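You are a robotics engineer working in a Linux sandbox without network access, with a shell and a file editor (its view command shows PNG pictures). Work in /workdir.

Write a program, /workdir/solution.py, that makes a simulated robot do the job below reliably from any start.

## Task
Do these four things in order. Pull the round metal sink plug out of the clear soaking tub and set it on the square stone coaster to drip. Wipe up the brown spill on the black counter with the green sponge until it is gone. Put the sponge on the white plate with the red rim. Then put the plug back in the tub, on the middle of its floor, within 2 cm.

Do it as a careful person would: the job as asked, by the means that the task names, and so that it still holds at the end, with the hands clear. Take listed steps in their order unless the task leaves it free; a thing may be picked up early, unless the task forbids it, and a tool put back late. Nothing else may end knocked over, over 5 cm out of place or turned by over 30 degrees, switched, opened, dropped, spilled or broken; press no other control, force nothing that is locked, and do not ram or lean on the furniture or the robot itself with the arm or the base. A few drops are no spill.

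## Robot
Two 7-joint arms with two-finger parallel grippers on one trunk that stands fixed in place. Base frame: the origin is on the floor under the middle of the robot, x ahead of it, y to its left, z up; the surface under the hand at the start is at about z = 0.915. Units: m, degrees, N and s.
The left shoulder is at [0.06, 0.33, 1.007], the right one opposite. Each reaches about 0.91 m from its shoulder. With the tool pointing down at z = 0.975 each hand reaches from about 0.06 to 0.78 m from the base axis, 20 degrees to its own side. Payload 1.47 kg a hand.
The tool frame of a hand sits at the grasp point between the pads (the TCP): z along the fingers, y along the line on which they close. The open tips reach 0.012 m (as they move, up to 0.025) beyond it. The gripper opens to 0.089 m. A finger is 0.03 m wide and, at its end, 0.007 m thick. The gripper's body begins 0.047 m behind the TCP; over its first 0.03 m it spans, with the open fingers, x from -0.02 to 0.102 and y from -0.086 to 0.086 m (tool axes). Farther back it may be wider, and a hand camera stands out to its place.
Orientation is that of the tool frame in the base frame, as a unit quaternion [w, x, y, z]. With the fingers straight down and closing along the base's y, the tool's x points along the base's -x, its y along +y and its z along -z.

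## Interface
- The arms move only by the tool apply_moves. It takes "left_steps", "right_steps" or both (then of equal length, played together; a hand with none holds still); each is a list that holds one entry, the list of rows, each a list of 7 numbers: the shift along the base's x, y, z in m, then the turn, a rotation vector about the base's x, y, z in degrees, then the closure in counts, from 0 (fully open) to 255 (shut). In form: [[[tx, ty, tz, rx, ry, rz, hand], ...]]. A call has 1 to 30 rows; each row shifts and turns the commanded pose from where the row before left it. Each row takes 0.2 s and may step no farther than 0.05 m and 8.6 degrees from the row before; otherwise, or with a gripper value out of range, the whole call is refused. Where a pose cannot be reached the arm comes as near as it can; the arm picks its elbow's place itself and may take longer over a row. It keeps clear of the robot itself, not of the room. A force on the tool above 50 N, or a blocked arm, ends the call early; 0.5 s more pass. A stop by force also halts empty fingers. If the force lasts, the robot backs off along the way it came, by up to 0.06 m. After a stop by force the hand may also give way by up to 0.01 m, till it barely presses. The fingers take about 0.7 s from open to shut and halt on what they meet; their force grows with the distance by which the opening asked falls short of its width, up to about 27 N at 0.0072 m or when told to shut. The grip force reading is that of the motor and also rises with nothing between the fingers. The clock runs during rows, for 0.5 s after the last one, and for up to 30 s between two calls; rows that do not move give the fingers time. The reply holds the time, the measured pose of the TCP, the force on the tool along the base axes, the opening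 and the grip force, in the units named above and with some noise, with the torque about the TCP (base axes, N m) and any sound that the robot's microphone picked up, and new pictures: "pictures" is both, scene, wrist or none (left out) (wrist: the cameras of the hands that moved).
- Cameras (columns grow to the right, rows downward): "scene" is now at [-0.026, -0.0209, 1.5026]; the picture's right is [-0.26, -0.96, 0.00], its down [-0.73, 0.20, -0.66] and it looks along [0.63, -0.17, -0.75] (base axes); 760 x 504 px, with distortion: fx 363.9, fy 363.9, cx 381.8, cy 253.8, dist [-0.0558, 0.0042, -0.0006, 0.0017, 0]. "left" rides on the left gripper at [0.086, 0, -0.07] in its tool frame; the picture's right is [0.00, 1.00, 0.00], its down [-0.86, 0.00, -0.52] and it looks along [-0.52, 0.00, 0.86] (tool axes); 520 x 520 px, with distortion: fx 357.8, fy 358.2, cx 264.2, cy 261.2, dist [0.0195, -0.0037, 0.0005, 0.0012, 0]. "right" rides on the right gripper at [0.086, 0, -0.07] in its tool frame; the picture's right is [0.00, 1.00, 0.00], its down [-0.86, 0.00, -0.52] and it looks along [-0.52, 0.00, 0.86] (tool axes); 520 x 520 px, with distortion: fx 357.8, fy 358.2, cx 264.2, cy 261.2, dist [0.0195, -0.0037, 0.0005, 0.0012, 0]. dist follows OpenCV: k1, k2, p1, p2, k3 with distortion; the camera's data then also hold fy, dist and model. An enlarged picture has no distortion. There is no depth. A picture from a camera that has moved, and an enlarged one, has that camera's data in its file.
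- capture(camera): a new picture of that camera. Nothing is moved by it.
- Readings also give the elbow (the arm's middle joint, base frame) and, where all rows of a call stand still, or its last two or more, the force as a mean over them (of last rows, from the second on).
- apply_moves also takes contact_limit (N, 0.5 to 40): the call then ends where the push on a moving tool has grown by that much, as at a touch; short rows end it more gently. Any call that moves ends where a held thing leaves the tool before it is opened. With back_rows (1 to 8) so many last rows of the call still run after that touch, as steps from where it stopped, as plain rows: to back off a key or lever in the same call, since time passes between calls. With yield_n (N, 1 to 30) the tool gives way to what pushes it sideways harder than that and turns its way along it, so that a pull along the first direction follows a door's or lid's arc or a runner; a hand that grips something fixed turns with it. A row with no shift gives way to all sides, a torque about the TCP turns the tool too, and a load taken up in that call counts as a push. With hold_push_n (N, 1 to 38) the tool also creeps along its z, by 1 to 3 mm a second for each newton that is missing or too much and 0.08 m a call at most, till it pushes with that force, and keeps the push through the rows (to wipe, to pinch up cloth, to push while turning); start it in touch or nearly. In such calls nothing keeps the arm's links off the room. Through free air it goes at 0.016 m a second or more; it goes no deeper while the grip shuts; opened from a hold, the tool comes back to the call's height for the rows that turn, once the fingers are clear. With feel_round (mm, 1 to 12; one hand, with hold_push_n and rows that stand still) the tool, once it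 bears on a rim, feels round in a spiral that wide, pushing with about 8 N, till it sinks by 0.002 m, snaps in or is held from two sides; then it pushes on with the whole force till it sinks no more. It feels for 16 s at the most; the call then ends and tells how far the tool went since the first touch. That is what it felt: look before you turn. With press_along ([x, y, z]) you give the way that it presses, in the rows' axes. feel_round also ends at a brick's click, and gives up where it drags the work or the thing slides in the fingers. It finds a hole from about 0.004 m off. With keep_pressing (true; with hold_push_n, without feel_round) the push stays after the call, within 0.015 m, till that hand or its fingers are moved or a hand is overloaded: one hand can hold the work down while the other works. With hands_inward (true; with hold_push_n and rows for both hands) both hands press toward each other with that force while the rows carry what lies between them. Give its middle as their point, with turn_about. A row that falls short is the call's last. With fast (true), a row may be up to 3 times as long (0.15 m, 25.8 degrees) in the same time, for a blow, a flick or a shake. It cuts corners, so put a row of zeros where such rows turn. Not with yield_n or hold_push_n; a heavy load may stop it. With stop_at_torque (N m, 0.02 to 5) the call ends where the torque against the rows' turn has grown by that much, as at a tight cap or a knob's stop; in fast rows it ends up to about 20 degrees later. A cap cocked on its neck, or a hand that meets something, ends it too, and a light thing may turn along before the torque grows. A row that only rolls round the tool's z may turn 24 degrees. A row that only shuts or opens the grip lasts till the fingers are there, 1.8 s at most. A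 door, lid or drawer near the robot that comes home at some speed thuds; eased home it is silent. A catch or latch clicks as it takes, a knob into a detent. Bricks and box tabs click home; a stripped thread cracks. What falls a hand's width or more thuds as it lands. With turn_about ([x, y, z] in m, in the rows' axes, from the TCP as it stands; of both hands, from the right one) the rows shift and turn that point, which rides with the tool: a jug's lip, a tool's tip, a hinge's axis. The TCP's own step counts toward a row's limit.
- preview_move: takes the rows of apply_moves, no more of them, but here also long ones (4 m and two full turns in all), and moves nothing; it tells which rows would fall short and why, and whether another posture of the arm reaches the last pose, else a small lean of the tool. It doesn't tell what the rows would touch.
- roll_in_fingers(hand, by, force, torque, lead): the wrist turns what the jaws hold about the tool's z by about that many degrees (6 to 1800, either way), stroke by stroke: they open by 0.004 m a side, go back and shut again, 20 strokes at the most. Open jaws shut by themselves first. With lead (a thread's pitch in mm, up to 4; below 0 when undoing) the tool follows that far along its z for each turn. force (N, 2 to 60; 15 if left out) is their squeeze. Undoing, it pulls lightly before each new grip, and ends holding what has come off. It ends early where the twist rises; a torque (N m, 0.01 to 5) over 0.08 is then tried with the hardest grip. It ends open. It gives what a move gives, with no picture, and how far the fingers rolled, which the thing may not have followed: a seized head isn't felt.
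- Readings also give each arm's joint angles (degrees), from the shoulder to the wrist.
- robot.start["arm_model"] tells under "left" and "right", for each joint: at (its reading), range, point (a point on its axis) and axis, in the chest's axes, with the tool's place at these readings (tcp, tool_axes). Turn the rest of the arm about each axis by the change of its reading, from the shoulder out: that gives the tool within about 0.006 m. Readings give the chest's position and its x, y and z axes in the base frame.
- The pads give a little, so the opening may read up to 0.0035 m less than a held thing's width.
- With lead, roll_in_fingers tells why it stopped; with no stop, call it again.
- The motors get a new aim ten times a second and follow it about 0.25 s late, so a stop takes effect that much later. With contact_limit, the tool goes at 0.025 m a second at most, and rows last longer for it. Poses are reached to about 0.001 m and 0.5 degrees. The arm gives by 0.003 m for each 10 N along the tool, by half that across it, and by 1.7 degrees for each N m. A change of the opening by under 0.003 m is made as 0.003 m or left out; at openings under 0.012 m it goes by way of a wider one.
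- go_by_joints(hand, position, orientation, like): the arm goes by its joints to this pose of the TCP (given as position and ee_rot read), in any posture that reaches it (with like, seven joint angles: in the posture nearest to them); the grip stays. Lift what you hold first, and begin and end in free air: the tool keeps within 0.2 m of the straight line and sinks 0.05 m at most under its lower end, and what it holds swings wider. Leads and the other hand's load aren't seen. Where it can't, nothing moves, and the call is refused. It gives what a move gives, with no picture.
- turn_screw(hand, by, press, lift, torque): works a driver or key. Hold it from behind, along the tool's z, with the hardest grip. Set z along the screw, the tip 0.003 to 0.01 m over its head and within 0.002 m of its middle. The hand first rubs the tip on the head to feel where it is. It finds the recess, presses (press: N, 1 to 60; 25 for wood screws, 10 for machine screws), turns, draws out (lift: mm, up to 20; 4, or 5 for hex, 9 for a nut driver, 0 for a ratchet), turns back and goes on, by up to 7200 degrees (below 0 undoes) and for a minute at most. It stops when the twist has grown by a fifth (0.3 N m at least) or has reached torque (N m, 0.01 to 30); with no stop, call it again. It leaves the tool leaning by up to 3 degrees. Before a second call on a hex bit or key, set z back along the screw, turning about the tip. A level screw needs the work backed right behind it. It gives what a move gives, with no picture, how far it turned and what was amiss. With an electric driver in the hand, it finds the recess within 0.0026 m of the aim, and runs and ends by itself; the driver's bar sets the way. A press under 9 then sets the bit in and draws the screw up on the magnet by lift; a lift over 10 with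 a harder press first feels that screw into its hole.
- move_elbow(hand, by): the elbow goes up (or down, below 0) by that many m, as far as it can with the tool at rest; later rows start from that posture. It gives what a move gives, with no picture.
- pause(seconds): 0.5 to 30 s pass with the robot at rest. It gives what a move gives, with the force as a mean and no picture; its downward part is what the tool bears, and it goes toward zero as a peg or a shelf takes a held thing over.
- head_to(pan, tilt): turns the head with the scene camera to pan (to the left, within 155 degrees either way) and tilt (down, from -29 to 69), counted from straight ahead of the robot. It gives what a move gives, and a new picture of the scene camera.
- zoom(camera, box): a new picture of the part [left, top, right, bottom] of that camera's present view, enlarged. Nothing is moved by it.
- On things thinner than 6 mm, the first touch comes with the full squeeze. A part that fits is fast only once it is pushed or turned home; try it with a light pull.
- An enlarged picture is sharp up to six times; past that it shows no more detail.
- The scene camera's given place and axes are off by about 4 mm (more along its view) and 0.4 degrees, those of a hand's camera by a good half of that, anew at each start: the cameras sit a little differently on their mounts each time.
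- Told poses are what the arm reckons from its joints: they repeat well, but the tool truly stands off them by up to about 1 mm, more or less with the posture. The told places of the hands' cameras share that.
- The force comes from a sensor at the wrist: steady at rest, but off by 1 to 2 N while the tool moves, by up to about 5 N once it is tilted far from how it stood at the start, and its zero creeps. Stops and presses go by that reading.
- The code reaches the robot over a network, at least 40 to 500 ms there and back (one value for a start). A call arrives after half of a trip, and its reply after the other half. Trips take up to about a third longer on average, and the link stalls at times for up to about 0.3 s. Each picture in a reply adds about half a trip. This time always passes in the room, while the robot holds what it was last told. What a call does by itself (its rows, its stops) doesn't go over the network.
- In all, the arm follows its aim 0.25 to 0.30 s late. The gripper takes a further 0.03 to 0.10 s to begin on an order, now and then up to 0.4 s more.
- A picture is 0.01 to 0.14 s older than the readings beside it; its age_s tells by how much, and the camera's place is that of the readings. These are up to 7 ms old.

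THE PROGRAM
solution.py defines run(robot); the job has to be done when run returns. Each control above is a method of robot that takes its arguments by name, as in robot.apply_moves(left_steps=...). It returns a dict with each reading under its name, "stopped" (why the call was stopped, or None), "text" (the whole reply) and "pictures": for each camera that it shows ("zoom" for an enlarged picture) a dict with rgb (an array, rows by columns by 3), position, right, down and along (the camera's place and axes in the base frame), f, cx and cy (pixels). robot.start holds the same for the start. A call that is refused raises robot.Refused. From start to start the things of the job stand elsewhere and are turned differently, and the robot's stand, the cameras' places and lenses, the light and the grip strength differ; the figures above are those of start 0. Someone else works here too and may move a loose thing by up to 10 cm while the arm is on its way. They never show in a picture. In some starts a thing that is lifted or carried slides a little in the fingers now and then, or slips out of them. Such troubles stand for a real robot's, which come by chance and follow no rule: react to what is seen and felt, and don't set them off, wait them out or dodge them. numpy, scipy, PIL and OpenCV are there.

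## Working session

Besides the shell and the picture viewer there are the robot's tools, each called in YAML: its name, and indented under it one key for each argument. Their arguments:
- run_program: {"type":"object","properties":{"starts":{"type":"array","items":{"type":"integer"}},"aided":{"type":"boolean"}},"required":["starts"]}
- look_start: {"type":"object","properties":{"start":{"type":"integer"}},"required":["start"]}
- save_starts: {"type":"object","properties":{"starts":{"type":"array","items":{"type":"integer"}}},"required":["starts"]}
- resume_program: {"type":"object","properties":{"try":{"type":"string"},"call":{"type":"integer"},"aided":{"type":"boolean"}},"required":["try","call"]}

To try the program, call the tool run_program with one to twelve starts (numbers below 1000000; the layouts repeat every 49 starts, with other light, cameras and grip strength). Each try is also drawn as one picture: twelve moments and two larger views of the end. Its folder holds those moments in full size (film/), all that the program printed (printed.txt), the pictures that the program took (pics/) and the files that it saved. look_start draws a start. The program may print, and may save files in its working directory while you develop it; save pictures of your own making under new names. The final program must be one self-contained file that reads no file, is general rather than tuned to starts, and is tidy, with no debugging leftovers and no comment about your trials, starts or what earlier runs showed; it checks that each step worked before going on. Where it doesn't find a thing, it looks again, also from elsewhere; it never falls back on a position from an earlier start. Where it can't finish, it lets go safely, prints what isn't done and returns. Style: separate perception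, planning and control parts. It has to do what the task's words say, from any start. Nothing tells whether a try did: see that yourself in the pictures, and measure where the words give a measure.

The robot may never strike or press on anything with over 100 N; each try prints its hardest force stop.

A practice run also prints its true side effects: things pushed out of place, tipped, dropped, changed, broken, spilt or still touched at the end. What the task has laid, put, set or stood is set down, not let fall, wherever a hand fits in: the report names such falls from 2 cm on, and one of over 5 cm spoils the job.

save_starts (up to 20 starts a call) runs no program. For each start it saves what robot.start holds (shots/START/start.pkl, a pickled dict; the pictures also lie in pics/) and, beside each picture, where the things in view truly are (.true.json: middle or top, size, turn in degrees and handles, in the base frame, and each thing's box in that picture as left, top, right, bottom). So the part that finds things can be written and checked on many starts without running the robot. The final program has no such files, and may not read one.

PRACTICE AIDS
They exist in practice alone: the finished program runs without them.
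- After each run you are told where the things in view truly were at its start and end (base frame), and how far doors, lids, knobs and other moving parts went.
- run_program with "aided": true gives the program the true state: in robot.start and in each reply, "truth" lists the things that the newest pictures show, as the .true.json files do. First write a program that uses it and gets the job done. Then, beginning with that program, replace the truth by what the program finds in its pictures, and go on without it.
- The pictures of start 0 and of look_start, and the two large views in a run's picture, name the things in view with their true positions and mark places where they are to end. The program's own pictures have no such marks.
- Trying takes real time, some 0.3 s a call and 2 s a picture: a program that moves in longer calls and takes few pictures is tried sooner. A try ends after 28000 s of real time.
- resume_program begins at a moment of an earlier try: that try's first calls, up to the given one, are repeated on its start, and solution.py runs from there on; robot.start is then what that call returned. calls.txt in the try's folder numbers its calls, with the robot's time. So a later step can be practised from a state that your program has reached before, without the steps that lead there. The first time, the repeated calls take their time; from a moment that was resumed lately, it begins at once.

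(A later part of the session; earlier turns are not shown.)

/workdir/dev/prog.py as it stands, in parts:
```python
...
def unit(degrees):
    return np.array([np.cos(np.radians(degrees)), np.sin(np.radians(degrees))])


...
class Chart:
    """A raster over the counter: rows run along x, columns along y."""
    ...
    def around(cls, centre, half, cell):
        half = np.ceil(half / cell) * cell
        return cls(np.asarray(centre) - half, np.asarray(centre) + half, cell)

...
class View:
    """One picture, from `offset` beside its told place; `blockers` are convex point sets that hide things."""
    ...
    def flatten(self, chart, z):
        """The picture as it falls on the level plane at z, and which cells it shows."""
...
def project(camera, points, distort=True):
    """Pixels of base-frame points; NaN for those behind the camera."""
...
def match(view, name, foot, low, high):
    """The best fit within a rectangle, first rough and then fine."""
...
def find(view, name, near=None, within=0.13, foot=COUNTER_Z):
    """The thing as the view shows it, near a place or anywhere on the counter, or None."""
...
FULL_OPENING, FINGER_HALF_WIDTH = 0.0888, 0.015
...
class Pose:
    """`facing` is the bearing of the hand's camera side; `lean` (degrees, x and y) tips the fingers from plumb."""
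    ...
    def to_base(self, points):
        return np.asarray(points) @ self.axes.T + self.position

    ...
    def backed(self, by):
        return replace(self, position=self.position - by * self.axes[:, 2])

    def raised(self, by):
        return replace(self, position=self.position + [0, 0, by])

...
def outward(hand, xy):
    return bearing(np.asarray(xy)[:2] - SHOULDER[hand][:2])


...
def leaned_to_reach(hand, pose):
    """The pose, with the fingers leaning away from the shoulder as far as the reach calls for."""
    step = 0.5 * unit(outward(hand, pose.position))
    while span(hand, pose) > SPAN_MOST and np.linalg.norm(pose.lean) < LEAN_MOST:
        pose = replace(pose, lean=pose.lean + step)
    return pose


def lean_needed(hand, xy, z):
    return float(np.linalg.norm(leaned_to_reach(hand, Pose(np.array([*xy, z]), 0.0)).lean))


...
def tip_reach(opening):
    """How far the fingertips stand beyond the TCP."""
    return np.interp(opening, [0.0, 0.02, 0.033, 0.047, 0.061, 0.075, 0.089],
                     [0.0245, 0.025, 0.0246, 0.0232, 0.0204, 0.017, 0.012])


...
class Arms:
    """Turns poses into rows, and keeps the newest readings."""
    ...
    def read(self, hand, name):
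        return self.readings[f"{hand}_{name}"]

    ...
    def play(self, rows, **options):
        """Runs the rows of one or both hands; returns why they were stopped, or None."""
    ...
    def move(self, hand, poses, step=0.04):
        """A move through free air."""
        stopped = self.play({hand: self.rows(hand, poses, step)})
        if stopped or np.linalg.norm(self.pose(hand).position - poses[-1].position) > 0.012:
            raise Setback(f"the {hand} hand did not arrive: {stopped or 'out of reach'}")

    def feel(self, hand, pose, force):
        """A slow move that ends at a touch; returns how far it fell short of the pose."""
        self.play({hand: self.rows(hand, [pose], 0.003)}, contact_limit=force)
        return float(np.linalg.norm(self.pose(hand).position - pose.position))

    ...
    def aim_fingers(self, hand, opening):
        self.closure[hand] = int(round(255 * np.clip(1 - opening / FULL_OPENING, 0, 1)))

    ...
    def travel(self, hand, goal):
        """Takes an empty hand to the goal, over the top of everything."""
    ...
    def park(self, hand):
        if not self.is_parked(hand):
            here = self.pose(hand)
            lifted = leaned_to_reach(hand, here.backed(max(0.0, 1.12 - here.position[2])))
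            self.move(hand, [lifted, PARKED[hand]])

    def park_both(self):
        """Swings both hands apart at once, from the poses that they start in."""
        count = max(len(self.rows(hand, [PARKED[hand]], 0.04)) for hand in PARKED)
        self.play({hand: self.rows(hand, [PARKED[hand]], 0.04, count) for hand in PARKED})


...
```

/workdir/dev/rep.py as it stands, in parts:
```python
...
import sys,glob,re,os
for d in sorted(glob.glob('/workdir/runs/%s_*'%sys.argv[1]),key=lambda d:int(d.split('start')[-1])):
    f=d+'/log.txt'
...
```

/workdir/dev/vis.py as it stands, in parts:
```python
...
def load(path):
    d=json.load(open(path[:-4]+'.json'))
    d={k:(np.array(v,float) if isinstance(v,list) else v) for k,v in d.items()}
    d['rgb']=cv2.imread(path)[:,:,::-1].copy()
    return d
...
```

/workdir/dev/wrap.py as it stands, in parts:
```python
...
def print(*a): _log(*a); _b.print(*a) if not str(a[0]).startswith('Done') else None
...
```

View /workdir/dev/m1.png

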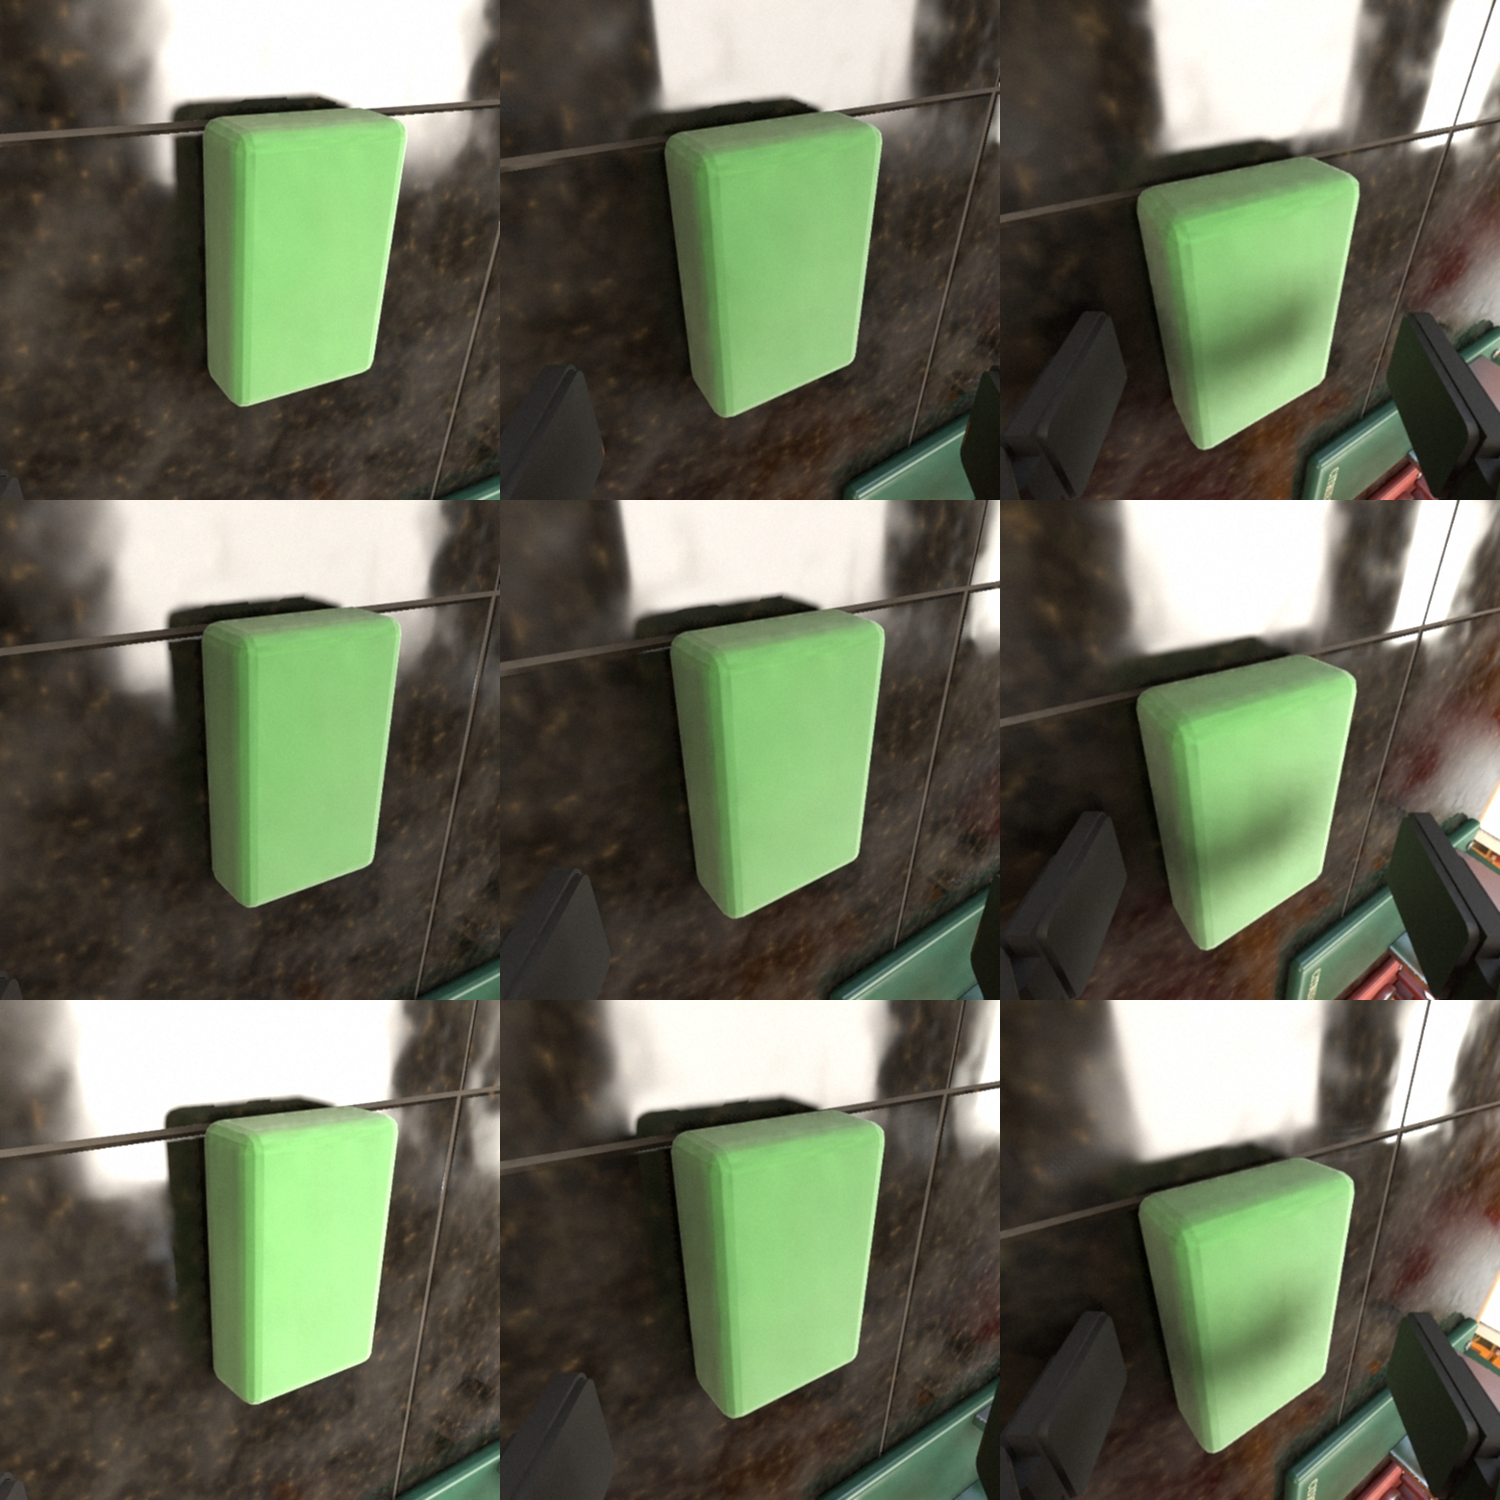

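```bash
cd /workdir; python - <<'E'
import glob,json,re,sys
import numpy as np
sys.path.insert(0,'dev')
import prog as P
rows={}
for f in sorted(glob.glob('shots/*/pics/*.true.json')):
    j=json.load(open(f))
    s=int(f.split('/')[1])%49
    items=j if isinstance(j,list) else j.get('things',j)
    for t in items:
        p=t.get('middle') or t.get('top')
        for k in ('sponge','soak','coaster','plate'):
            if k in t['name'] and p: rows.setdefault(s,{})[k]=p[:2]
for s in sorted(rows):
    r=rows[s]
    print(s,' '.join('%s (%.2f,%.2f) %2.0f'%(k[:4],*r[k],min(P.lean_needed(h,r[k],0.95) for h in P.SIDE)) for k in ('sponge','soak','coaster','plate') if k in r))
E
cat dev/wrap.py; cat dev/inject.py; grep -h -i "rub\|force" runs/014_start22/log.txt | head
```

```text
0 soak (0.64,0.07)  0
1 soak (0.63,0.02)  0
3 soak (0.65,0.02)  0
4 soak (0.49,0.02)  0
5 soak (0.55,-0.04)  0
6 soak (0.56,-0.03)  0
7 soak (0.42,0.02)  0
8 soak (0.65,0.07)  0
9 soak (0.45,-0.03)  0
10 soak (0.63,0.07)  0
11 soak (0.41,-0.03)  0
12 soak (0.51,0.02)  0
13 soak (0.52,-0.03)  0
14 soak (0.54,0.02)  0
15 soak (0.53,0.07)  0
16 soak (0.65,0.02)  0
17 soak (0.55,0.06)  0
18 soak (0.62,0.02)  0
19 soak (0.66,0.02)  0
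20 soak (0.56,-0.03)  0
21 soak (0.61,0.07)  0
22 soak (0.58,0.02)  0
23 soak (0.71,0.02)  8
24 soak (0.50,-0.02)  0
25 soak (0.50,-0.07)  0
26 soak (0.56,0.02)  0
27 soak (0.50,0.05)  0
28 soak (0.41,0.07)  0
29 soak (0.52,0.07)  0


# ---- development wrapper ----
import pickle as _pk, os as _os, time as _time
import builtins as _b
_LOG = open('log.txt', 'w', buffering=1)
def _log(*a): _b.print(*a, file=_LOG)
def print(*a): _log(*a); _b.print(*a) if not str(a[0]).startswith('Done') else None
_TN = {'plug': 'plug', 'tub': 'soak tub', 'coaster': 'travertine coaster', 'sponge': 'green sponge', 'plate': 'side plate'}
_S = {'truth': {}, 'n': 0, 'clock': 0, 'views': 0}
class _R:
    def __init__(s, r): s._r = r; s.start = r.start; s.Refused = r.Refused; s._note(r.start)
    def _note(s, rep):
        if rep.get('pictures') and 'truth' in rep:
            _S['now'] = {t['name']: t for t in rep['truth']}
            for t in rep['truth']:
                n = t['name']
                if (t.get('centre') or t.get('top')) and not n.startswith(('pecan in', 'orange')):
                    o = _S['truth'].get(n); c = t.get('centre') or t.get('top')
                    if o and distance(c, o.get('centre') or o.get('top')) > 0.004:
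                        _log('   TRUTH moved' if n not in ('plug', 'green sponge') else '   truth', n, o.get('centre') or o.get('top'), '->', c, 'tilt', t.get('tilt'))
                    _S['truth'][n] = t
    def __getattr__(s, name):
        f = getattr(s._r, name)
        def g(**k):
            rep = f(**k); _S['n'] += 1; s._note(rep); _S['clock'] = rep.get('clock', _S['clock'])
            if name == 'apply_moves':
                h = 'left' if 'left_steps' in k else 'right'
                st = rep['stopped']
                _log('  #%d t%.0f %s n%d %s p%s F%s w%.4f ff%.1f q4 %.0f q7 %.0f el%s %s' % (_S['n'], rep['clock'], h[0], len(k[h + '_steps'][0]), {a: b for a, b in k.items() if 'steps' not in a} or '', rep[h + '_position'], rep[h + '_force'], rep[h + '_gripper_width'], rep[h + '_finger_force'], rep[h + '_joint angles'][3], rep[h + '_joint angles'][6], np.round(rep[h + '_elbow'], 2).tolist(), 'touch' if st and 'as much as was asked' in st else ('STOP ' + st if st else '')))
                for line in rep['text'].split('\n'):
                    if 'sound' in line or 'heard' in line or 'short' in line: _log('   NOTE', line)
            return rep
        return g
_cview = Cameras.view
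def _vi(self, camera, picture, load):
    v = _cview(self, camera, picture, load); _S['views'] += 1; v.id = _S['views']
    _pk.dump({'camera': camera, 'told': picture['position'], 'pic': {k: x for k, x in v.camera.items() if k != 'rgb'}, 'png': cv2.imencode('.png', np.round(v.rgb).astype(np.uint8)[:, :, ::-1])[1], 'gains': self.gains[camera], 'blockers': list(v.blockers), 'truth': dict(_S['truth']), 'now': list(_S.get('now', {})), 'call': _S['n']}, open('view%03d.pkl' % v.id, 'wb'))
    return v
Cameras.view = _vi
_find = find; _match = match
def match(*a):
    t = _match(*a); _S.setdefault('tried', []).append(t)
    if a[0].id == 1:
        T = _S['truth'].get(_TN[t.name]); _log('   SURVEY %s %s score %.2f %s' % (t.name, np.round(t.xy, 3).tolist(), t.score, 'err %s' % np.round((t.xy - (T.get('centre') or T.get('top'))[:2]) * 1000).astype(int).tolist() if T else ''))
    return t
def find(view, name, near=None, within=0.13, foot=COUNTER_Z):
    _S['tried'] = []; r = _find(view, name, near, within, foot); t = r or _S['tried'][0]
    T = _S['truth'].get(_TN[name]); e = ''
    if T:
        c = T.get('centre') or T.get('top'); e = 'err %s%s' % (np.round((t.xy - c[:2]) * 1000).astype(int).tolist(), '' if _TN[name] in _S.get('now', {}) else ' (old)')
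        if T.get('tilt'): e += ' TILT %s' % T['tilt']
    _log('   FIND v%d %s near %s foot %.3f -> %s yaw %.0f score %.2f %s %s' % (view.id, name, None if near is None else np.round(near, 3).tolist(), foot, np.round(t.xy, 3).tolist(), t.yaw, t.score, e, ('WEAK' if len(_S['tried']) > 1 else '') if r else 'MISS'))
    return r
_insp = Mess.inspect
def _in(self, view, things):
    pre = self.dirt.max(); _insp(self, view, things)
    _log('   MESS v%d round %d predicted %.4f puddles %d dirt %.3f cells %d' % (view.id, self.rounds, pre, self.puddles.sum(), self.dirt.max(), (self.dirt > 0.01).sum()))
    im = self.last[0].copy(); im2 = im.copy(); im2[self.dirt > 0.01] = (0, 0, 255); im2[self.dirt > 0.029] = (0, 255, 0); im2[self.dirt > 0.09] = (255, 255, 0); im2[self.puddles] = (255, 0, 0)
    cv2.imwrite('mess%d.png' % self.rounds, np.hstack([im, im2])[::-1, ::-1, ::-1].astype(np.uint8))
Mess.inspect = _in
_pw = plan_wipe
def plan_wipe(*a):
    t = _time.time(); w = _pw(*a)
    if w: _log('   WIPE facing %.0f length %.2f left %.3f  (%.1fs)' % (w.facing, np.linalg.norm(np.diff(w.path, axis=0), axis=1).sum(), w.left.max(), _time.time() - t))
    return w
def run(robot):
    job = Job(_R(robot)); _log('   GAINS', {k: g.round(2).tolist() for k, g in job.cameras.gains.items()}); _inject(job); job.work(); _log('   HEAD', np.round(job.cameras.head_errors, 3).tolist(), {h: np.round(np.array(e) * 1000).astype(int).tolist() for h, e in job.cameras.depth_errors.items()})
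    if job.spill is not None and not job.load:
        job.arms.aim_fingers('left', FULL_OPENING)
        job.arms.travel('left', vantage('left', job.spill.mean(axis=0), 0.18)); v = job.cameras.whole('left')
        cv2.imwrite('after.png', v.rgb[:, :, ::-1].astype(np.uint8)); job.arms.park('left')

_fm = find_moved
def find_moved(view, last):
    t = _fm(view, last)
    if t: _log('   REVIEW v%d %s %s -> %s' % (view.id, last.name, np.round(last.xy, 3), np.round(t.xy, 3)))
    return t

def _inject(job): pass

# ---- injected troubles (development only) ----
def _inject(job):
    seed = int(abs(job.robot.start['left_position'][0] * 1e4 + job.robot.start['right_position'][1] * 1e5)) + _SALT
    rng = np.random.default_rng(seed)
    def shift(low=0.04): return rng.uniform(low, 0.10) * unit(rng.uniform(0, 360))
    def valid(name, d):
        t = job.things[name]; xy = t.xy + d
        return job.terrain.inside[job.terrain.chart.index(xy)] > 0.05 and all(o.gap(xy) > MODELS[name].radius * 0.75 for o in job.others(name, 'plug')) and job.terrain.chart.gap_to(job.terrain.clutter)[job.terrain.chart.index(xy)] > MODELS[name].radius * 0.75
    def pick(name, low=0.04):
        for _ in range(50):
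            d = shift(low)
            if valid(name, d): return d
        return np.zeros(2)
    done = set()
    def once(key, p):
        if key in done: return False
        done.add(key); return rng.random() < p
    close_in, deliver, set_down, take, review, move = job.close_in, job.deliver, job.set_down, job.take, job.review, job.arms.move
    def _close_in(hand, name, g):
        base = job.base_of(name)
        if once(('close', name, base), _P['close']):
            who = base or name; d = pick(who); _log('   INJECT belief', who, np.round(d, 3))
            job.note(replace(job.things[who], xy=job.things[who].xy + d)); job.surveyed.pop(who, None)
        return close_in(hand, name, g)
    def _deliver(base, tol):
        if once(('deliver', base), _P['deliver']):
            def _review():
                review(); job.review = review; d = pick(base); _log('   INJECT belief', base, np.round(d, 3))
                job.things[base] = replace(job.things[base], xy=job.things[base].xy + d); job.surveyed.pop(base, None)
            job.review = _review
        return deliver(base, tol)
    def _take(hand, name, grasp, opening):
        if name == 'sponge' and once(('take', name), _P['take']):
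            d = shift(0.015) * 0.6; _log('   INJECT grasp', name, np.round(d, 3))
            job.things[name] = replace(job.things[name], xy=job.things[name].xy + d)
            grasp = leaned_to_reach(hand, replace(grasp, position=grasp.position + [*d, 0])); move(hand, [leaned_to_reach(hand, grasp.backed(0.06))])
        return take(hand, name, grasp, opening)
    def _set_down(xy, z):
        load = job.load; base = [t.name for t in job.others('plug', 'sponge') if t.gap(xy) < 0]
        if base and once(('set', base[0]), _P['set']):
            d = pick(base[0], 0.02); _log('   INJECT set_down', base[0], np.round(d, 3)); xy = xy + d
            job.things[base[0]] = replace(job.things[base[0]], xy=xy)
            pose = job.arms.pose(load.hand); move(load.hand, [load.pose_at(xy, load.place(pose)[1], pose.facing)])
        return set_down(xy, z)
    drops = [0]
    def _move(hand, poses, step=0.04):
        if job.load and step == 0.025 and len(poses) > 3 and drops[0] < _P['drops'] and rng.random() < _P['drop']:
            drops[0] += 1; k = int(rng.integers(1, len(poses))); move(hand, poses[:k], step)
            _log('   INJECT drop', job.load.name, np.round(job.load.place(job.arms.pose(hand))[0], 3), round(job.load.place(job.arms.pose(hand))[1], 3))
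            keep = job.arms.closure[hand]; job.arms.grip(hand, 0.035 if job.load.name == 'plug' else 0.075)
            job.arms.closure[hand] = keep; job.arms.play({hand: [[0, 0, 0, 0, 0, 0, keep]] * 3})
            raise Setback('injected drop')
        return move(hand, poses, step)
    job.close_in, job.deliver, job.set_down, job.take, job.arms.move = _close_in, _deliver, _set_down, _take, _move
```

```bash
cd /workdir; python - <<'E'
import glob,json,re,sys
import numpy as np
sys.path.insert(0,'dev')
import prog as P
rows={}
for f in sorted(glob.glob('shots/*/pics/*.true.json')):
    j=json.load(open(f))
    s=int(f.split('/')[1])%49
    items=j if isinstance(j,list) else j.get('things',j)
    for t in items:
        p=t.get('centre') or t.get('top')
        for k in ('sponge','soak','coaster','plate'):
            if k in t['name'] and p: rows.setdefault(s,{})[k]=p[:2]
for s in sorted(rows):
    r=rows[s]
    print(s,' '.join('%s (%.2f,%.2f) %2.0f'%(k[:4],*r[k],min(P.lean_needed(h,r[k],0.95) for h in P.SIDE)) for k in ('sponge','soak','coaster','plate') if k in r))
for x in (0.75,0.78,0.8,0.83,0.85,0.88):
    print(x,[P.lean_needed('left',(x,y),0.95) for y in (0.18,0.28)])
E
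grep -h hold_push runs/014_start22/log.txt runs/014_start9/log.txt | cut -c1-150; cat shots/23/pics/000_scene.true.json | head -c 1500
```

```text
0 spon (0.68,0.28)  0 soak (0.64,0.07)  0 coas (0.34,0.13)  0 plat (0.32,-0.15)  0
1 spon (0.68,0.23)  0 soak (0.63,0.02)  0 coas (0.34,0.05)  0 plat (0.42,-0.18)  0
2 spon (0.78,0.23)  9 soak (0.65,0.02)  0 coas (0.45,0.09)  0 plat (0.48,-0.23)  0
3 spon (0.73,0.23)  0 soak (0.65,0.02)  0 coas (0.27,0.20)  0 plat (0.47,-0.22)  0
4 spon (0.73,0.23)  0 soak (0.49,0.02)  0 coas (0.26,0.04)  0 plat (0.34,-0.35)  0
5 spon (0.73,0.23)  0 soak (0.55,-0.04)  0 coas (0.34,0.00)  0 plat (0.36,-0.36)  0
6 spon (0.68,0.18)  0 soak (0.56,-0.03)  0 coas (0.38,-0.05)  0 plat (0.36,-0.31)  0
7 spon (0.68,0.23)  0 soak (0.42,0.02)  0 coas (0.24,0.08)  0 plat (0.27,-0.18)  0
8 spon (0.68,0.28)  0 soak (0.65,0.07)  0 coas (0.27,0.14)  0 plat (0.33,-0.11)  0
9 spon (0.68,0.18)  0 soak (0.45,-0.03)  0 coas (0.26,-0.19)  0 plat (0.29,-0.39)  0
10 spon (0.68,0.28)  0 soak (0.63,0.07)  0 coas (0.33,0.15)  0 plat (0.28,-0.13)  0
11 spon (0.68,0.18)  0 soak (0.41,-0.03)  0 coas (0.22,-0.08)  0 plat (0.28,-0.30)  0
12 spon (0.73,0.23)  0 soak (0.51,0.02)  0 coas (0.32,0.10)  0 plat (0.30,-0.22)  0
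13 spon (0.73,0.18)  0 soak (0.52,-0.03)  0 coas (0.29,-0.05)  0 plat (0.32,-0.28)  0
14 spon (0.78,0.23)  9 soak (0.54,0.02)  0 coas (0.34,0.08)  0 plat (0.38,-0.21)  0
15 spon (0.78,0.28)  8 soak (0.53,0.07)  0 coas (0.34,0.24)  0 plat (0.39,-0.14)  0
16 spon (0.73,0.23)  0 soak (0.65,0.02)  0 coas (0.27,0.12)  0 plat (0.33,-0.13)  0
17 spon (0.73,0.23)  0 soak (0.55,0.06)  0 coas (0.38,0.02)  0 plat (0.29,-0.28)  0
18 spon (0.73,0.23)  0 soak (0.62,0.02)  0 coas (0.34,0.14)  0 plat (0.36,-0.15)  0
19 spon (0.68,0.23)  0 soak (0.66,0.02)  0 coas (0.30,0.09)  0 plat (0.37,-0.20)  0
20 spon (0.78,0.18) 11 soak (0.56,-0.03)  0 coas (0.40,0.09)  0 plat (0.39,-0.26)  0
21 spon (0.73,0.28)  0 soak (0.61,0.07)  0 coas (0.47,0.10)  0 plat (0.39,-0.17)  0
22 spon (0.83,0.23) 20 soak (0.58,0.02)  0 coas (0.43,0.10)  0 plat (0.43,-0.23)  0
23 spon (0.73,0.23)  0 soak (0.71,0.02)  8 coas (0.37,0.04)  0 plat (0.40,-0.28)  0
24 spon (0.68,0.23)  0 soak (0.50,-0.02)  0 coas (0.36,0.10)  0 plat (0.29,-0.27)  0
25 spon (0.68,0.18)  0 soak (0.50,-0.07)  0 coas (0.23,0.16)  0 plat (0.26,-0.26)  0
26 spon (0.78,0.23)  9 soak (0.56,0.02)  0 coas (0.32,0.12)  0 plat (0.36,-0.33)  0
27 spon (0.68,0.23)  0 soak (0.50,0.05)  0 coas (0.23,0.20)  0 plat (0.32,-0.21)  0
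28 spon (0.68,0.28)  0 soak (0.41,0.07)  0 coas (0.28,0.09)  0 plat (0.25,-0.14)  0
29 spon (0.78,0.28)  8 soak (0.52,0.07)  0 coas (0.38,0.13)  0 plat (0.36,-0.13)  0
0.75 [4.500000000000001, 1.4999999999999998]
0.78 [11.000000000000002, 7.999999999999996]
0.8 [15.50000000000001, 12.499999999999995]
0.83 [22.00000000000001, 18.999999999999996]
0.85 [27.000000000000014, 23.999999999999986]
0.88 [35.00000000000006, 31.50000000000004]
  #49 t105 l n30 {'hold_push_n': 6.0} p[0.5313, 0.2087, 0.9453] F[2.9, 0.9, 5.1] w0.0419 ff8.0 q4 116 q7 23 el[0.13, 0.31, 1.3] 
  #50 t112 l n30 {'hold_push_n': 6.0} p[0.5743, 0.2929, 0.9446] F[3.1, 0.6, 5.7] w0.0419 ff8.3 q4 109 q7 12 el[0.16, 0.32, 1.29] 
  #51 t114 l n4 {'hold_push_n': 6.0} p[0.4955, 0.2813, 0.9448] F[2.9, 1.0, 5.8] w0.0419 ff8.3 q4 126 q7 15 el[0.09, 0.33, 1.3] 
  #58 t134 l n30 {'hold_push_n': 6.0} p[0.5317, 0.209, 0.9448] F[2.5, 0.7, 5.6] w0.0419 ff8.1 q4 116 q7 23 el[0.13, 0.31, 1.3] 
  #59 t141 l n30 {'hold_push_n': 6.0} p[0.5748, 0.2935, 0.9447] F[2.9, 0.5, 5.7] w0.0419 ff7.7 q4 109 q7 13 el[0.16, 0.32, 1.29] 
  #60 t142 l n4 {'hold_push_n': 6.0} p[0.4963, 0.2818, 0.9442] F[2.9, 0.5, 5.9] w0.0419 ff8.1 q4 126 q7 15 el[0.09, 0.33, 1.3] 
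  #36 t106 l n30 {'hold_push_n': 6.0} p[0.3953, 0.1525, 0.945] F[2.9, 1.4, 5.8] w0.0420 ff8.6 q4 137 q7 48 el[0.02, 0.31, 1.3] 
  #37 t113 l n30 {'hold_push_n': 6.0} p[0.4092, 0.2445, 0.945] F[2.9, 0.9, 5.5] w0.0420 ff8.2 q4 141 q7 35 el[0.0, 0.31, 1.3] 
  #38 t115 l n4 {'hold_push_n': 6.0} p[0.3381, 0.2082, 0.9449] F[3.0, 1.8, 5.4] w0.0420 ff8.1 q4 150 q7 40 el[-0.07, 0.32, 1.28] 
  #45 t142 l n30 {'hold_push_n': 6.0} p[0.3947, 0.1509, 0.945] F[2.5, 0.9, 5.6] w0.0420 ff8.5 q4 137 q7 48 el[0.02, 0.31, 1.3] 
  #46 t149 l n30 {'hold_push_n': 6.0} p[0.4723, 0.2555, 0.9442] F[-2.9, -1.2, 6.0] w0.0420 ff8.4 q4 129 q7 35 el[0.07, 0.32, 1.3] 
  #47 t153 l n12 {'hold_push_n': 6.0} p[0.3395, 0.2073, 0.9447] F[2.9, 1.5, 5.3] w0.0420 ff8.5 q4 150 q7 41 el[-0.06, 0.32, 1.28] 
{"time_s": 0.0, "things": [{"name": "plug", "centre": [0.714, 0.02, 0.932], "size": [0.068, 0.068, 0.027], "yaw": -90.0, "tilt": 0, "foot_top_z": [0.919, 0.946], "handles": [[0.714, 0.02, 0.941]], "box": [288, 197, 296, 202]}, {"name": "travertine coaster", "centre": [0.371, 0.036, 0.919], "size": [0.096, 0.096, 0.009], "yaw": 134.0, "tilt": 0, "foot_top_z": [0.915, 0.924], "box": [264, 295, 338, 358]}, {"name": "green sponge", "centre": [0.73, 0.23, 0.93], "corners": [[0.76, 0.182, 0.928], [0.76, 0.278, 0.932], [0.7, 0.278, 0.932], [0.7, 0.182, 0.932]], "top_z": 0.945, "box": [183, 200, 227, 230]}, {"name": "side plate", "centre": [0.399, -0.279, 0.925], "size": [0.19, 0.19, 0.02], "yaw": 94.0, "tilt": 0, "foot_top_z": [0.915, 0.935], "box": [409, 241, 505, 316]}, {"name": "soak tub", "top": [0.714, 0.02, 0.919], "size": [0.134, 0.104], "yaw": -90.0}]}
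```

```bash
cd /workdir; cat > dev/exp_drag.py <<'E'

def run(robot):
    global LEAN_MOST
    LEAN_MOST = 55.0
    arms = Arms(robot); arms.park_both(); robot.head_to(pan=0.0, tilt=52.0)
    def truth():
        r = robot.capture(camera='left')
        t = [t for t in r['truth'] if 'sponge' in t['name']]
        print('truth', t[0]['centre'] if t else None, t[0]['corners'] if t else None)
        return np.array(t[0]['centre'][:2]) if t else None
    def st(tag): print(tag, arms.read('left','position'), arms.read('left','force'), arms.read('left','joint angles'), arms.readings['stopped'])
    def press_pose(xy, z):
        facing = outward('left', xy)
        pose = Pose(np.array([*xy, z]), facing)
        tip = (-FINGER_HALF_WIDTH, 0, tip_reach(0.04))
        for _ in range(4):
            pose = replace(pose, position=pose.position + [*xy, z] - pose.to_base(tip))
            pose = leaned_to_reach('left', pose)
        return pose
    xy = np.array([0.88, 0.28])
    arms.aim_fingers('left', 0.04)
    for mode, d in (('hold', 0.05), ('plain', 0.05)):
        p = press_pose(xy, 0.945); print('pose', p)
        arms.travel('left', p.backed(0.11)); truth()
        arms.move('left', [leaned_to_reach('left', p.raised(0.015))]); truth()
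        arms.feel('left', p.raised(-0.012), 3.0); st('touch')
        here = arms.pose('left')
        goal = replace(here, position=here.position - [*(d * unit(here.facing)), 0])
        rows = arms.rows('left', [goal], 0.01)
        if mode == 'hold':
            arms.play({'left': rows}, hold_push_n=4.0, press_along=[0, 0, -1])
        else:
            arms.play({'left': rows})
        st(mode)
        arms.move('left', [leaned_to_reach('left', arms.pose('left').backed(0.11))]); xy = truth()
    arms.park('left')
E
cat dev/prog.py dev/exp_drag.py > solution.py
```

```text
(no output)
```

run_program:
  starts: [33]
  aided: true

```text
start 33: the program ran to its end; ended at 34 s after 19 calls; force stops 0; side effects: none; picture: runs/016_start33/film.png
truly, at the start (base frame, m): plug middle [0.731, 0.07, 0.932], turned -90.0 degrees; travertine coaster middle [0.465, 0.055, 0.919], turned -64.0 degrees; green sponge middle [0.88, 0.28, 0.93]; side plate middle [0.521, -0.204, 0.925], turned -57.0 degrees; soak tub top [0.731, 0.07, 0.919], turned -90.0 degrees
truly, at the end (base frame, m): plug middle [0.731, 0.07, 0.932], turned -90.0 degrees; travertine coaster middle [0.465, 0.055, 0.919], turned -64.0 degrees; green sponge middle [0.774, 0.286, 0.93]; side plate middle [0.521, -0.204, 0.925], turned -57.0 degrees; soak tub top [0.731, 0.07, 0.919], turned -90.0 degrees
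pose Pose(position=array([0.87760061, 0.2801463 , 0.97311461]), facing=np.float64(-3.4893249057963898), lean=array([36.93140775, -2.25191511]))
truth [0.88, 0.28, 0.93] [[0.91, 0.232, 0.928], [0.91, 0.328, 0.932], [0.85, 0.328, 0.932], [0.85, 0.232, 0.932]]
truth [0.88, 0.28, 0.93] [[0.91, 0.232, 0.928], [0.91, 0.328, 0.932], [0.85, 0.328, 0.932], [0.85, 0.232, 0.932]]
touch [0.8774, 0.2795, 0.9724] [-0.1, 0.2, 1.5] [9.5, 51.2, -11.0, 56.5, 13.0, 36.1, -6.1] stopped in row 9 (left hand): the force on the tool changed by as much as was asked; the commanded pose now lies on the row's line, as far along as the tool got
hold [0.8276, 0.2824, 0.9701] [1.5, 0.2, 2.8] [11.9, 37.8, -11.0, 79.7, 13.3, 26.1, -8.1] None
truth [0.825, 0.283, 0.93] [[0.855, 0.235, 0.928], [0.855, 0.33, 0.932], [0.795, 0.331, 0.932], [0.795, 0.235, 0.932]]
pose Pose(position=array([0.82970319, 0.28271105, 0.97282097]), facing=np.float64(-3.51571381214739), lean=array([22.4576554 , -1.37975138]))
truth [0.825, 0.283, 0.93] [[0.855, 0.235, 0.928], [0.855, 0.33, 0.932], [0.795, 0.331, 0.932], [0.795, 0.235, 0.932]]
truth [0.825, 0.283, 0.93] [[0.855, 0.235, 0.928], [0.855, 0.33, 0.932], [0.795, 0.331, 0.932], [0.795, 0.235, 0.932]]
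touch [0.8296, 0.2824, 0.9708] [-0.3, 0.2, 2.3] [9.3, 49.4, -11.7, 52.1, 10.5, 56.8, -4.1] stopped in row 9 (left hand): the force on the tool changed by as much as was asked; the commanded pose now lies on the row's line, as far along as the tool got
plain [0.7797, 0.2861, 0.9706] [1.1, 0.0, 2.5] [12.4, 34.9, -12.4, 76.6, 9.5, 46.7, -5.1] None
truth [0.774, 0.286, 0.93] [[0.805, 0.238, 0.928], [0.804, 0.334, 0.932], [0.743, 0.333, 0.932], [0.744, 0.238, 0.932]]
```

```bash
cd /workdir; cat > dev/t_final.py <<'E'
"""Before/after crops of the spill from a batch's film: python3 dev/t_final.py '015_*'"""
import sys,glob,json,os
import numpy as np, cv2
sys.path.insert(0,'/workdir/dev')
import prog as P
rows=[]
for d in sorted(glob.glob('/workdir/runs/'+sys.argv[1]),key=lambda d:int(d.split('start')[-1])):
    pics=[]
    for f in sorted(glob.glob(d+'/pics/*.json')):
        if f.endswith('true.json'): continue
        j=json.load(open(f)); j['rgb']=cv2.imread(f[:-5]+'.png')[:,:,::-1]; j['file']=os.path.basename(f)
        if j['position'][2]>1.4 and not j['file'].startswith('000'): pics.append(j)
    scenes=[p for p in pics if 'scene' in p['file']]
    v=P.View(scenes[0]); sp=P.match(v,'sponge',P.COUNTER_Z,P.WORK_LOW,P.WORK_HIGH)
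    mid=sp.xy-[0.26,0]; ch=P.Chart.around(mid,0.15,0.00125)
    zooms=[p for p in pics if 'zoom' in p['file'] and np.linalg.norm(P.project(p,[*mid,P.COUNTER_Z])-np.array(p['rgb'].shape[1::-1])/2)<0.12*p['rgb'].shape[1]]
    use=[zooms[0],zooms[-1],scenes[-1]] if zooms else [scenes[0],scenes[0],scenes[-1]]
    ims=[np.clip(255*(P.View(p).flatten(ch,P.COUNTER_Z)[0]/255)**0.75,0,255)[::-1,::-1].astype(np.uint8) for p in use]
    im=np.ascontiguousarray(np.hstack(ims)); cv2.putText(im,'%s r%d'%(d.split('start')[-1],len(zooms)-1),(4,20),0,0.7,(255,255,0),2); rows.append(im)
if len(rows)%2: rows.append(rows[0]*0)
h=min(r.shape[0] for r in rows); w=min(r.shape[1] for r in rows); rows=[r[:h,:w] for r in rows]
cv2.imwrite('/workdir/dev/m1.png',np.vstack([np.hstack(rows[i:i+2]) for i in range(0,len(rows),2)])[:,:,::-1])
E
python dev/t_final.py '015_*'; ls runs/015_start37/pics | grep png | head -30; head -32 runs/015_start37/calls.txt | tr '\n' ';'
```

```text
000_left.png
000_right.png
000_scene.png
003_scene.png
004_zoom.png
007_left.png
010_zoom.png
013_zoom.png
018_zoom.png
020_zoom.png
023_zoom.png
028_scene.png
032_zoom.png
038_zoom.png
041_zoom.png
043_zoom.png
047_left.png
052_scene.png
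053_zoom.png
064_scene.png
065_zoom.png
076_scene.png
077_zoom.png
086_scene.png
087_zoom.png
088_scene.png
092_zoom.png
098_zoom.png
100_zoom.png
103_zoom.png
1 5.3 s apply_moves;2 6.5 s head_to;3 13.0 s zoom;4 16.9 s apply_moves;5 17.1 s capture;6 20.0 s apply_moves;7 20.1 s zoom;8 25.2 s apply_moves;9 25.3 s zoom;10 26.7 s apply_moves;11 30.0 s apply_moves;12 31.3 s apply_moves;13 31.4 s zoom;14 35.9 s apply_moves;15 36.0 s zoom;16 40.3 s apply_moves;17 40.4 s zoom;18 41.9 s apply_moves;19 45.9 s apply_moves;20 47.4 s apply_moves;21 47.5 s capture;22 50.3 s apply_moves;23 53.7 s apply_moves;24 53.8 s zoom;25 56.0 s apply_moves;26 58.8 s apply_moves;27 60.0 s apply_moves;28 61.9 s apply_moves;29 62.0 s zoom;30 68.7 s apply_moves;31 68.8 s zoom;32 70.6 s apply_moves;
```

View /workdir/dev/m1.png

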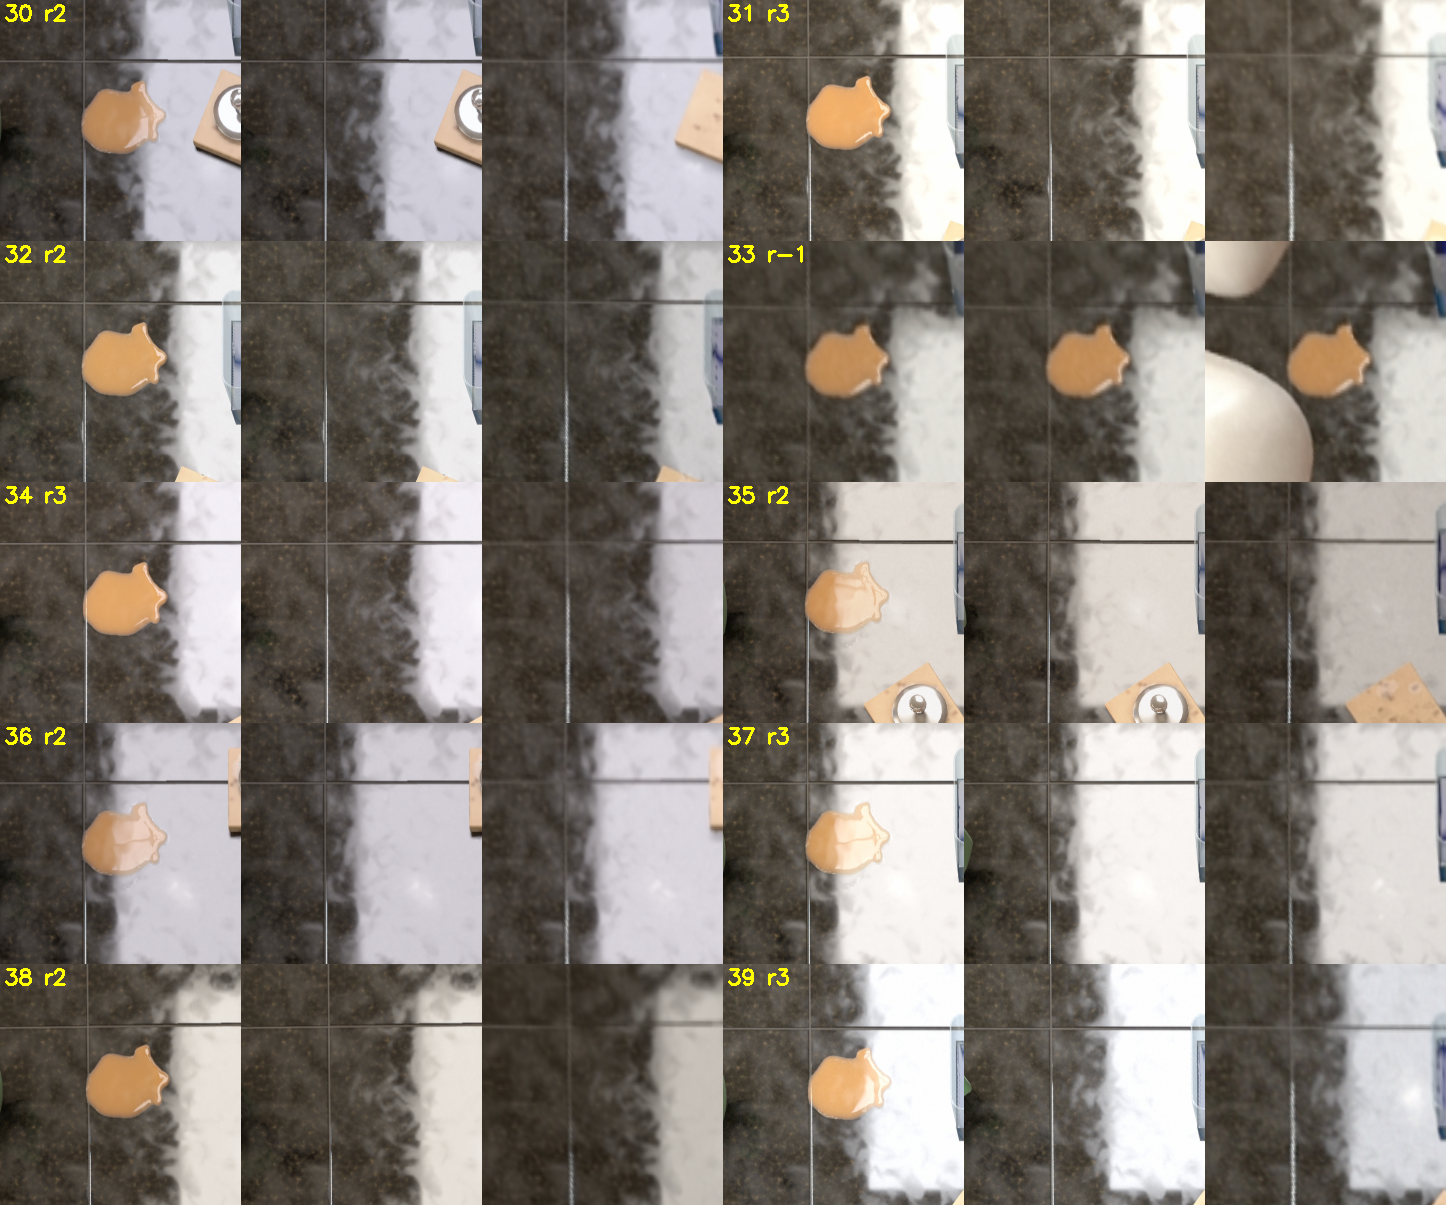

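```bash
cd /workdir/runs/015_start37/pics; python - <<'E'
from PIL import Image
import json,sys,cv2
import numpy as np
sys.path.insert(0,'/workdir/dev')
import prog as P
names=['010_zoom','013_zoom','018_zoom','020_zoom','023_zoom']
W=Image.new('RGB',(1500,1000))
for i,n in enumerate(names):
    im=Image.open(n+'.png').convert('RGB'); j=json.load(open(n+'.json')); j['rgb']=np.array(im)
    t=P.find(P.View(j),'plug',np.array([0.472,-0.03]),0.1,0.919); print(n,j['position'],t)
    im.thumbnail((500,500)); W.paste(im,(500*(i%3),500*(i//3)))
W.save('/workdir/dev/m1.png')
E
```

```text
010_zoom [0.5418, -0.0844, 1.1335] Thing(name='plug', xy=array([ 0.4685 , -0.03125]), yaw=0.0, foot=0.919, score=0.698542092111893, doubt=0.0)
013_zoom [0.5324, -0.0875, 1.0737] Thing(name='plug', xy=array([ 0.46925, -0.02975]), yaw=0.0, foot=0.919, score=0.5696561941877007, doubt=0.0)
018_zoom [0.5307, -0.0861, 1.1327] Thing(name='plug', xy=array([ 0.4685 , -0.06275]), yaw=0.0, foot=0.919, score=0.7090888764942065, doubt=0.0)
020_zoom [0.5285, -0.121, 1.1339] Thing(name='plug', xy=array([ 0.4685 , -0.06125]), yaw=0.0, foot=0.919, score=0.763351043802686, doubt=0.0)
023_zoom [0.5276, -0.1215, 1.0724] Thing(name='plug', xy=array([ 0.4685, -0.0605]), yaw=0.0, foot=0.919, score=0.7075107167474926, doubt=0.0)
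```

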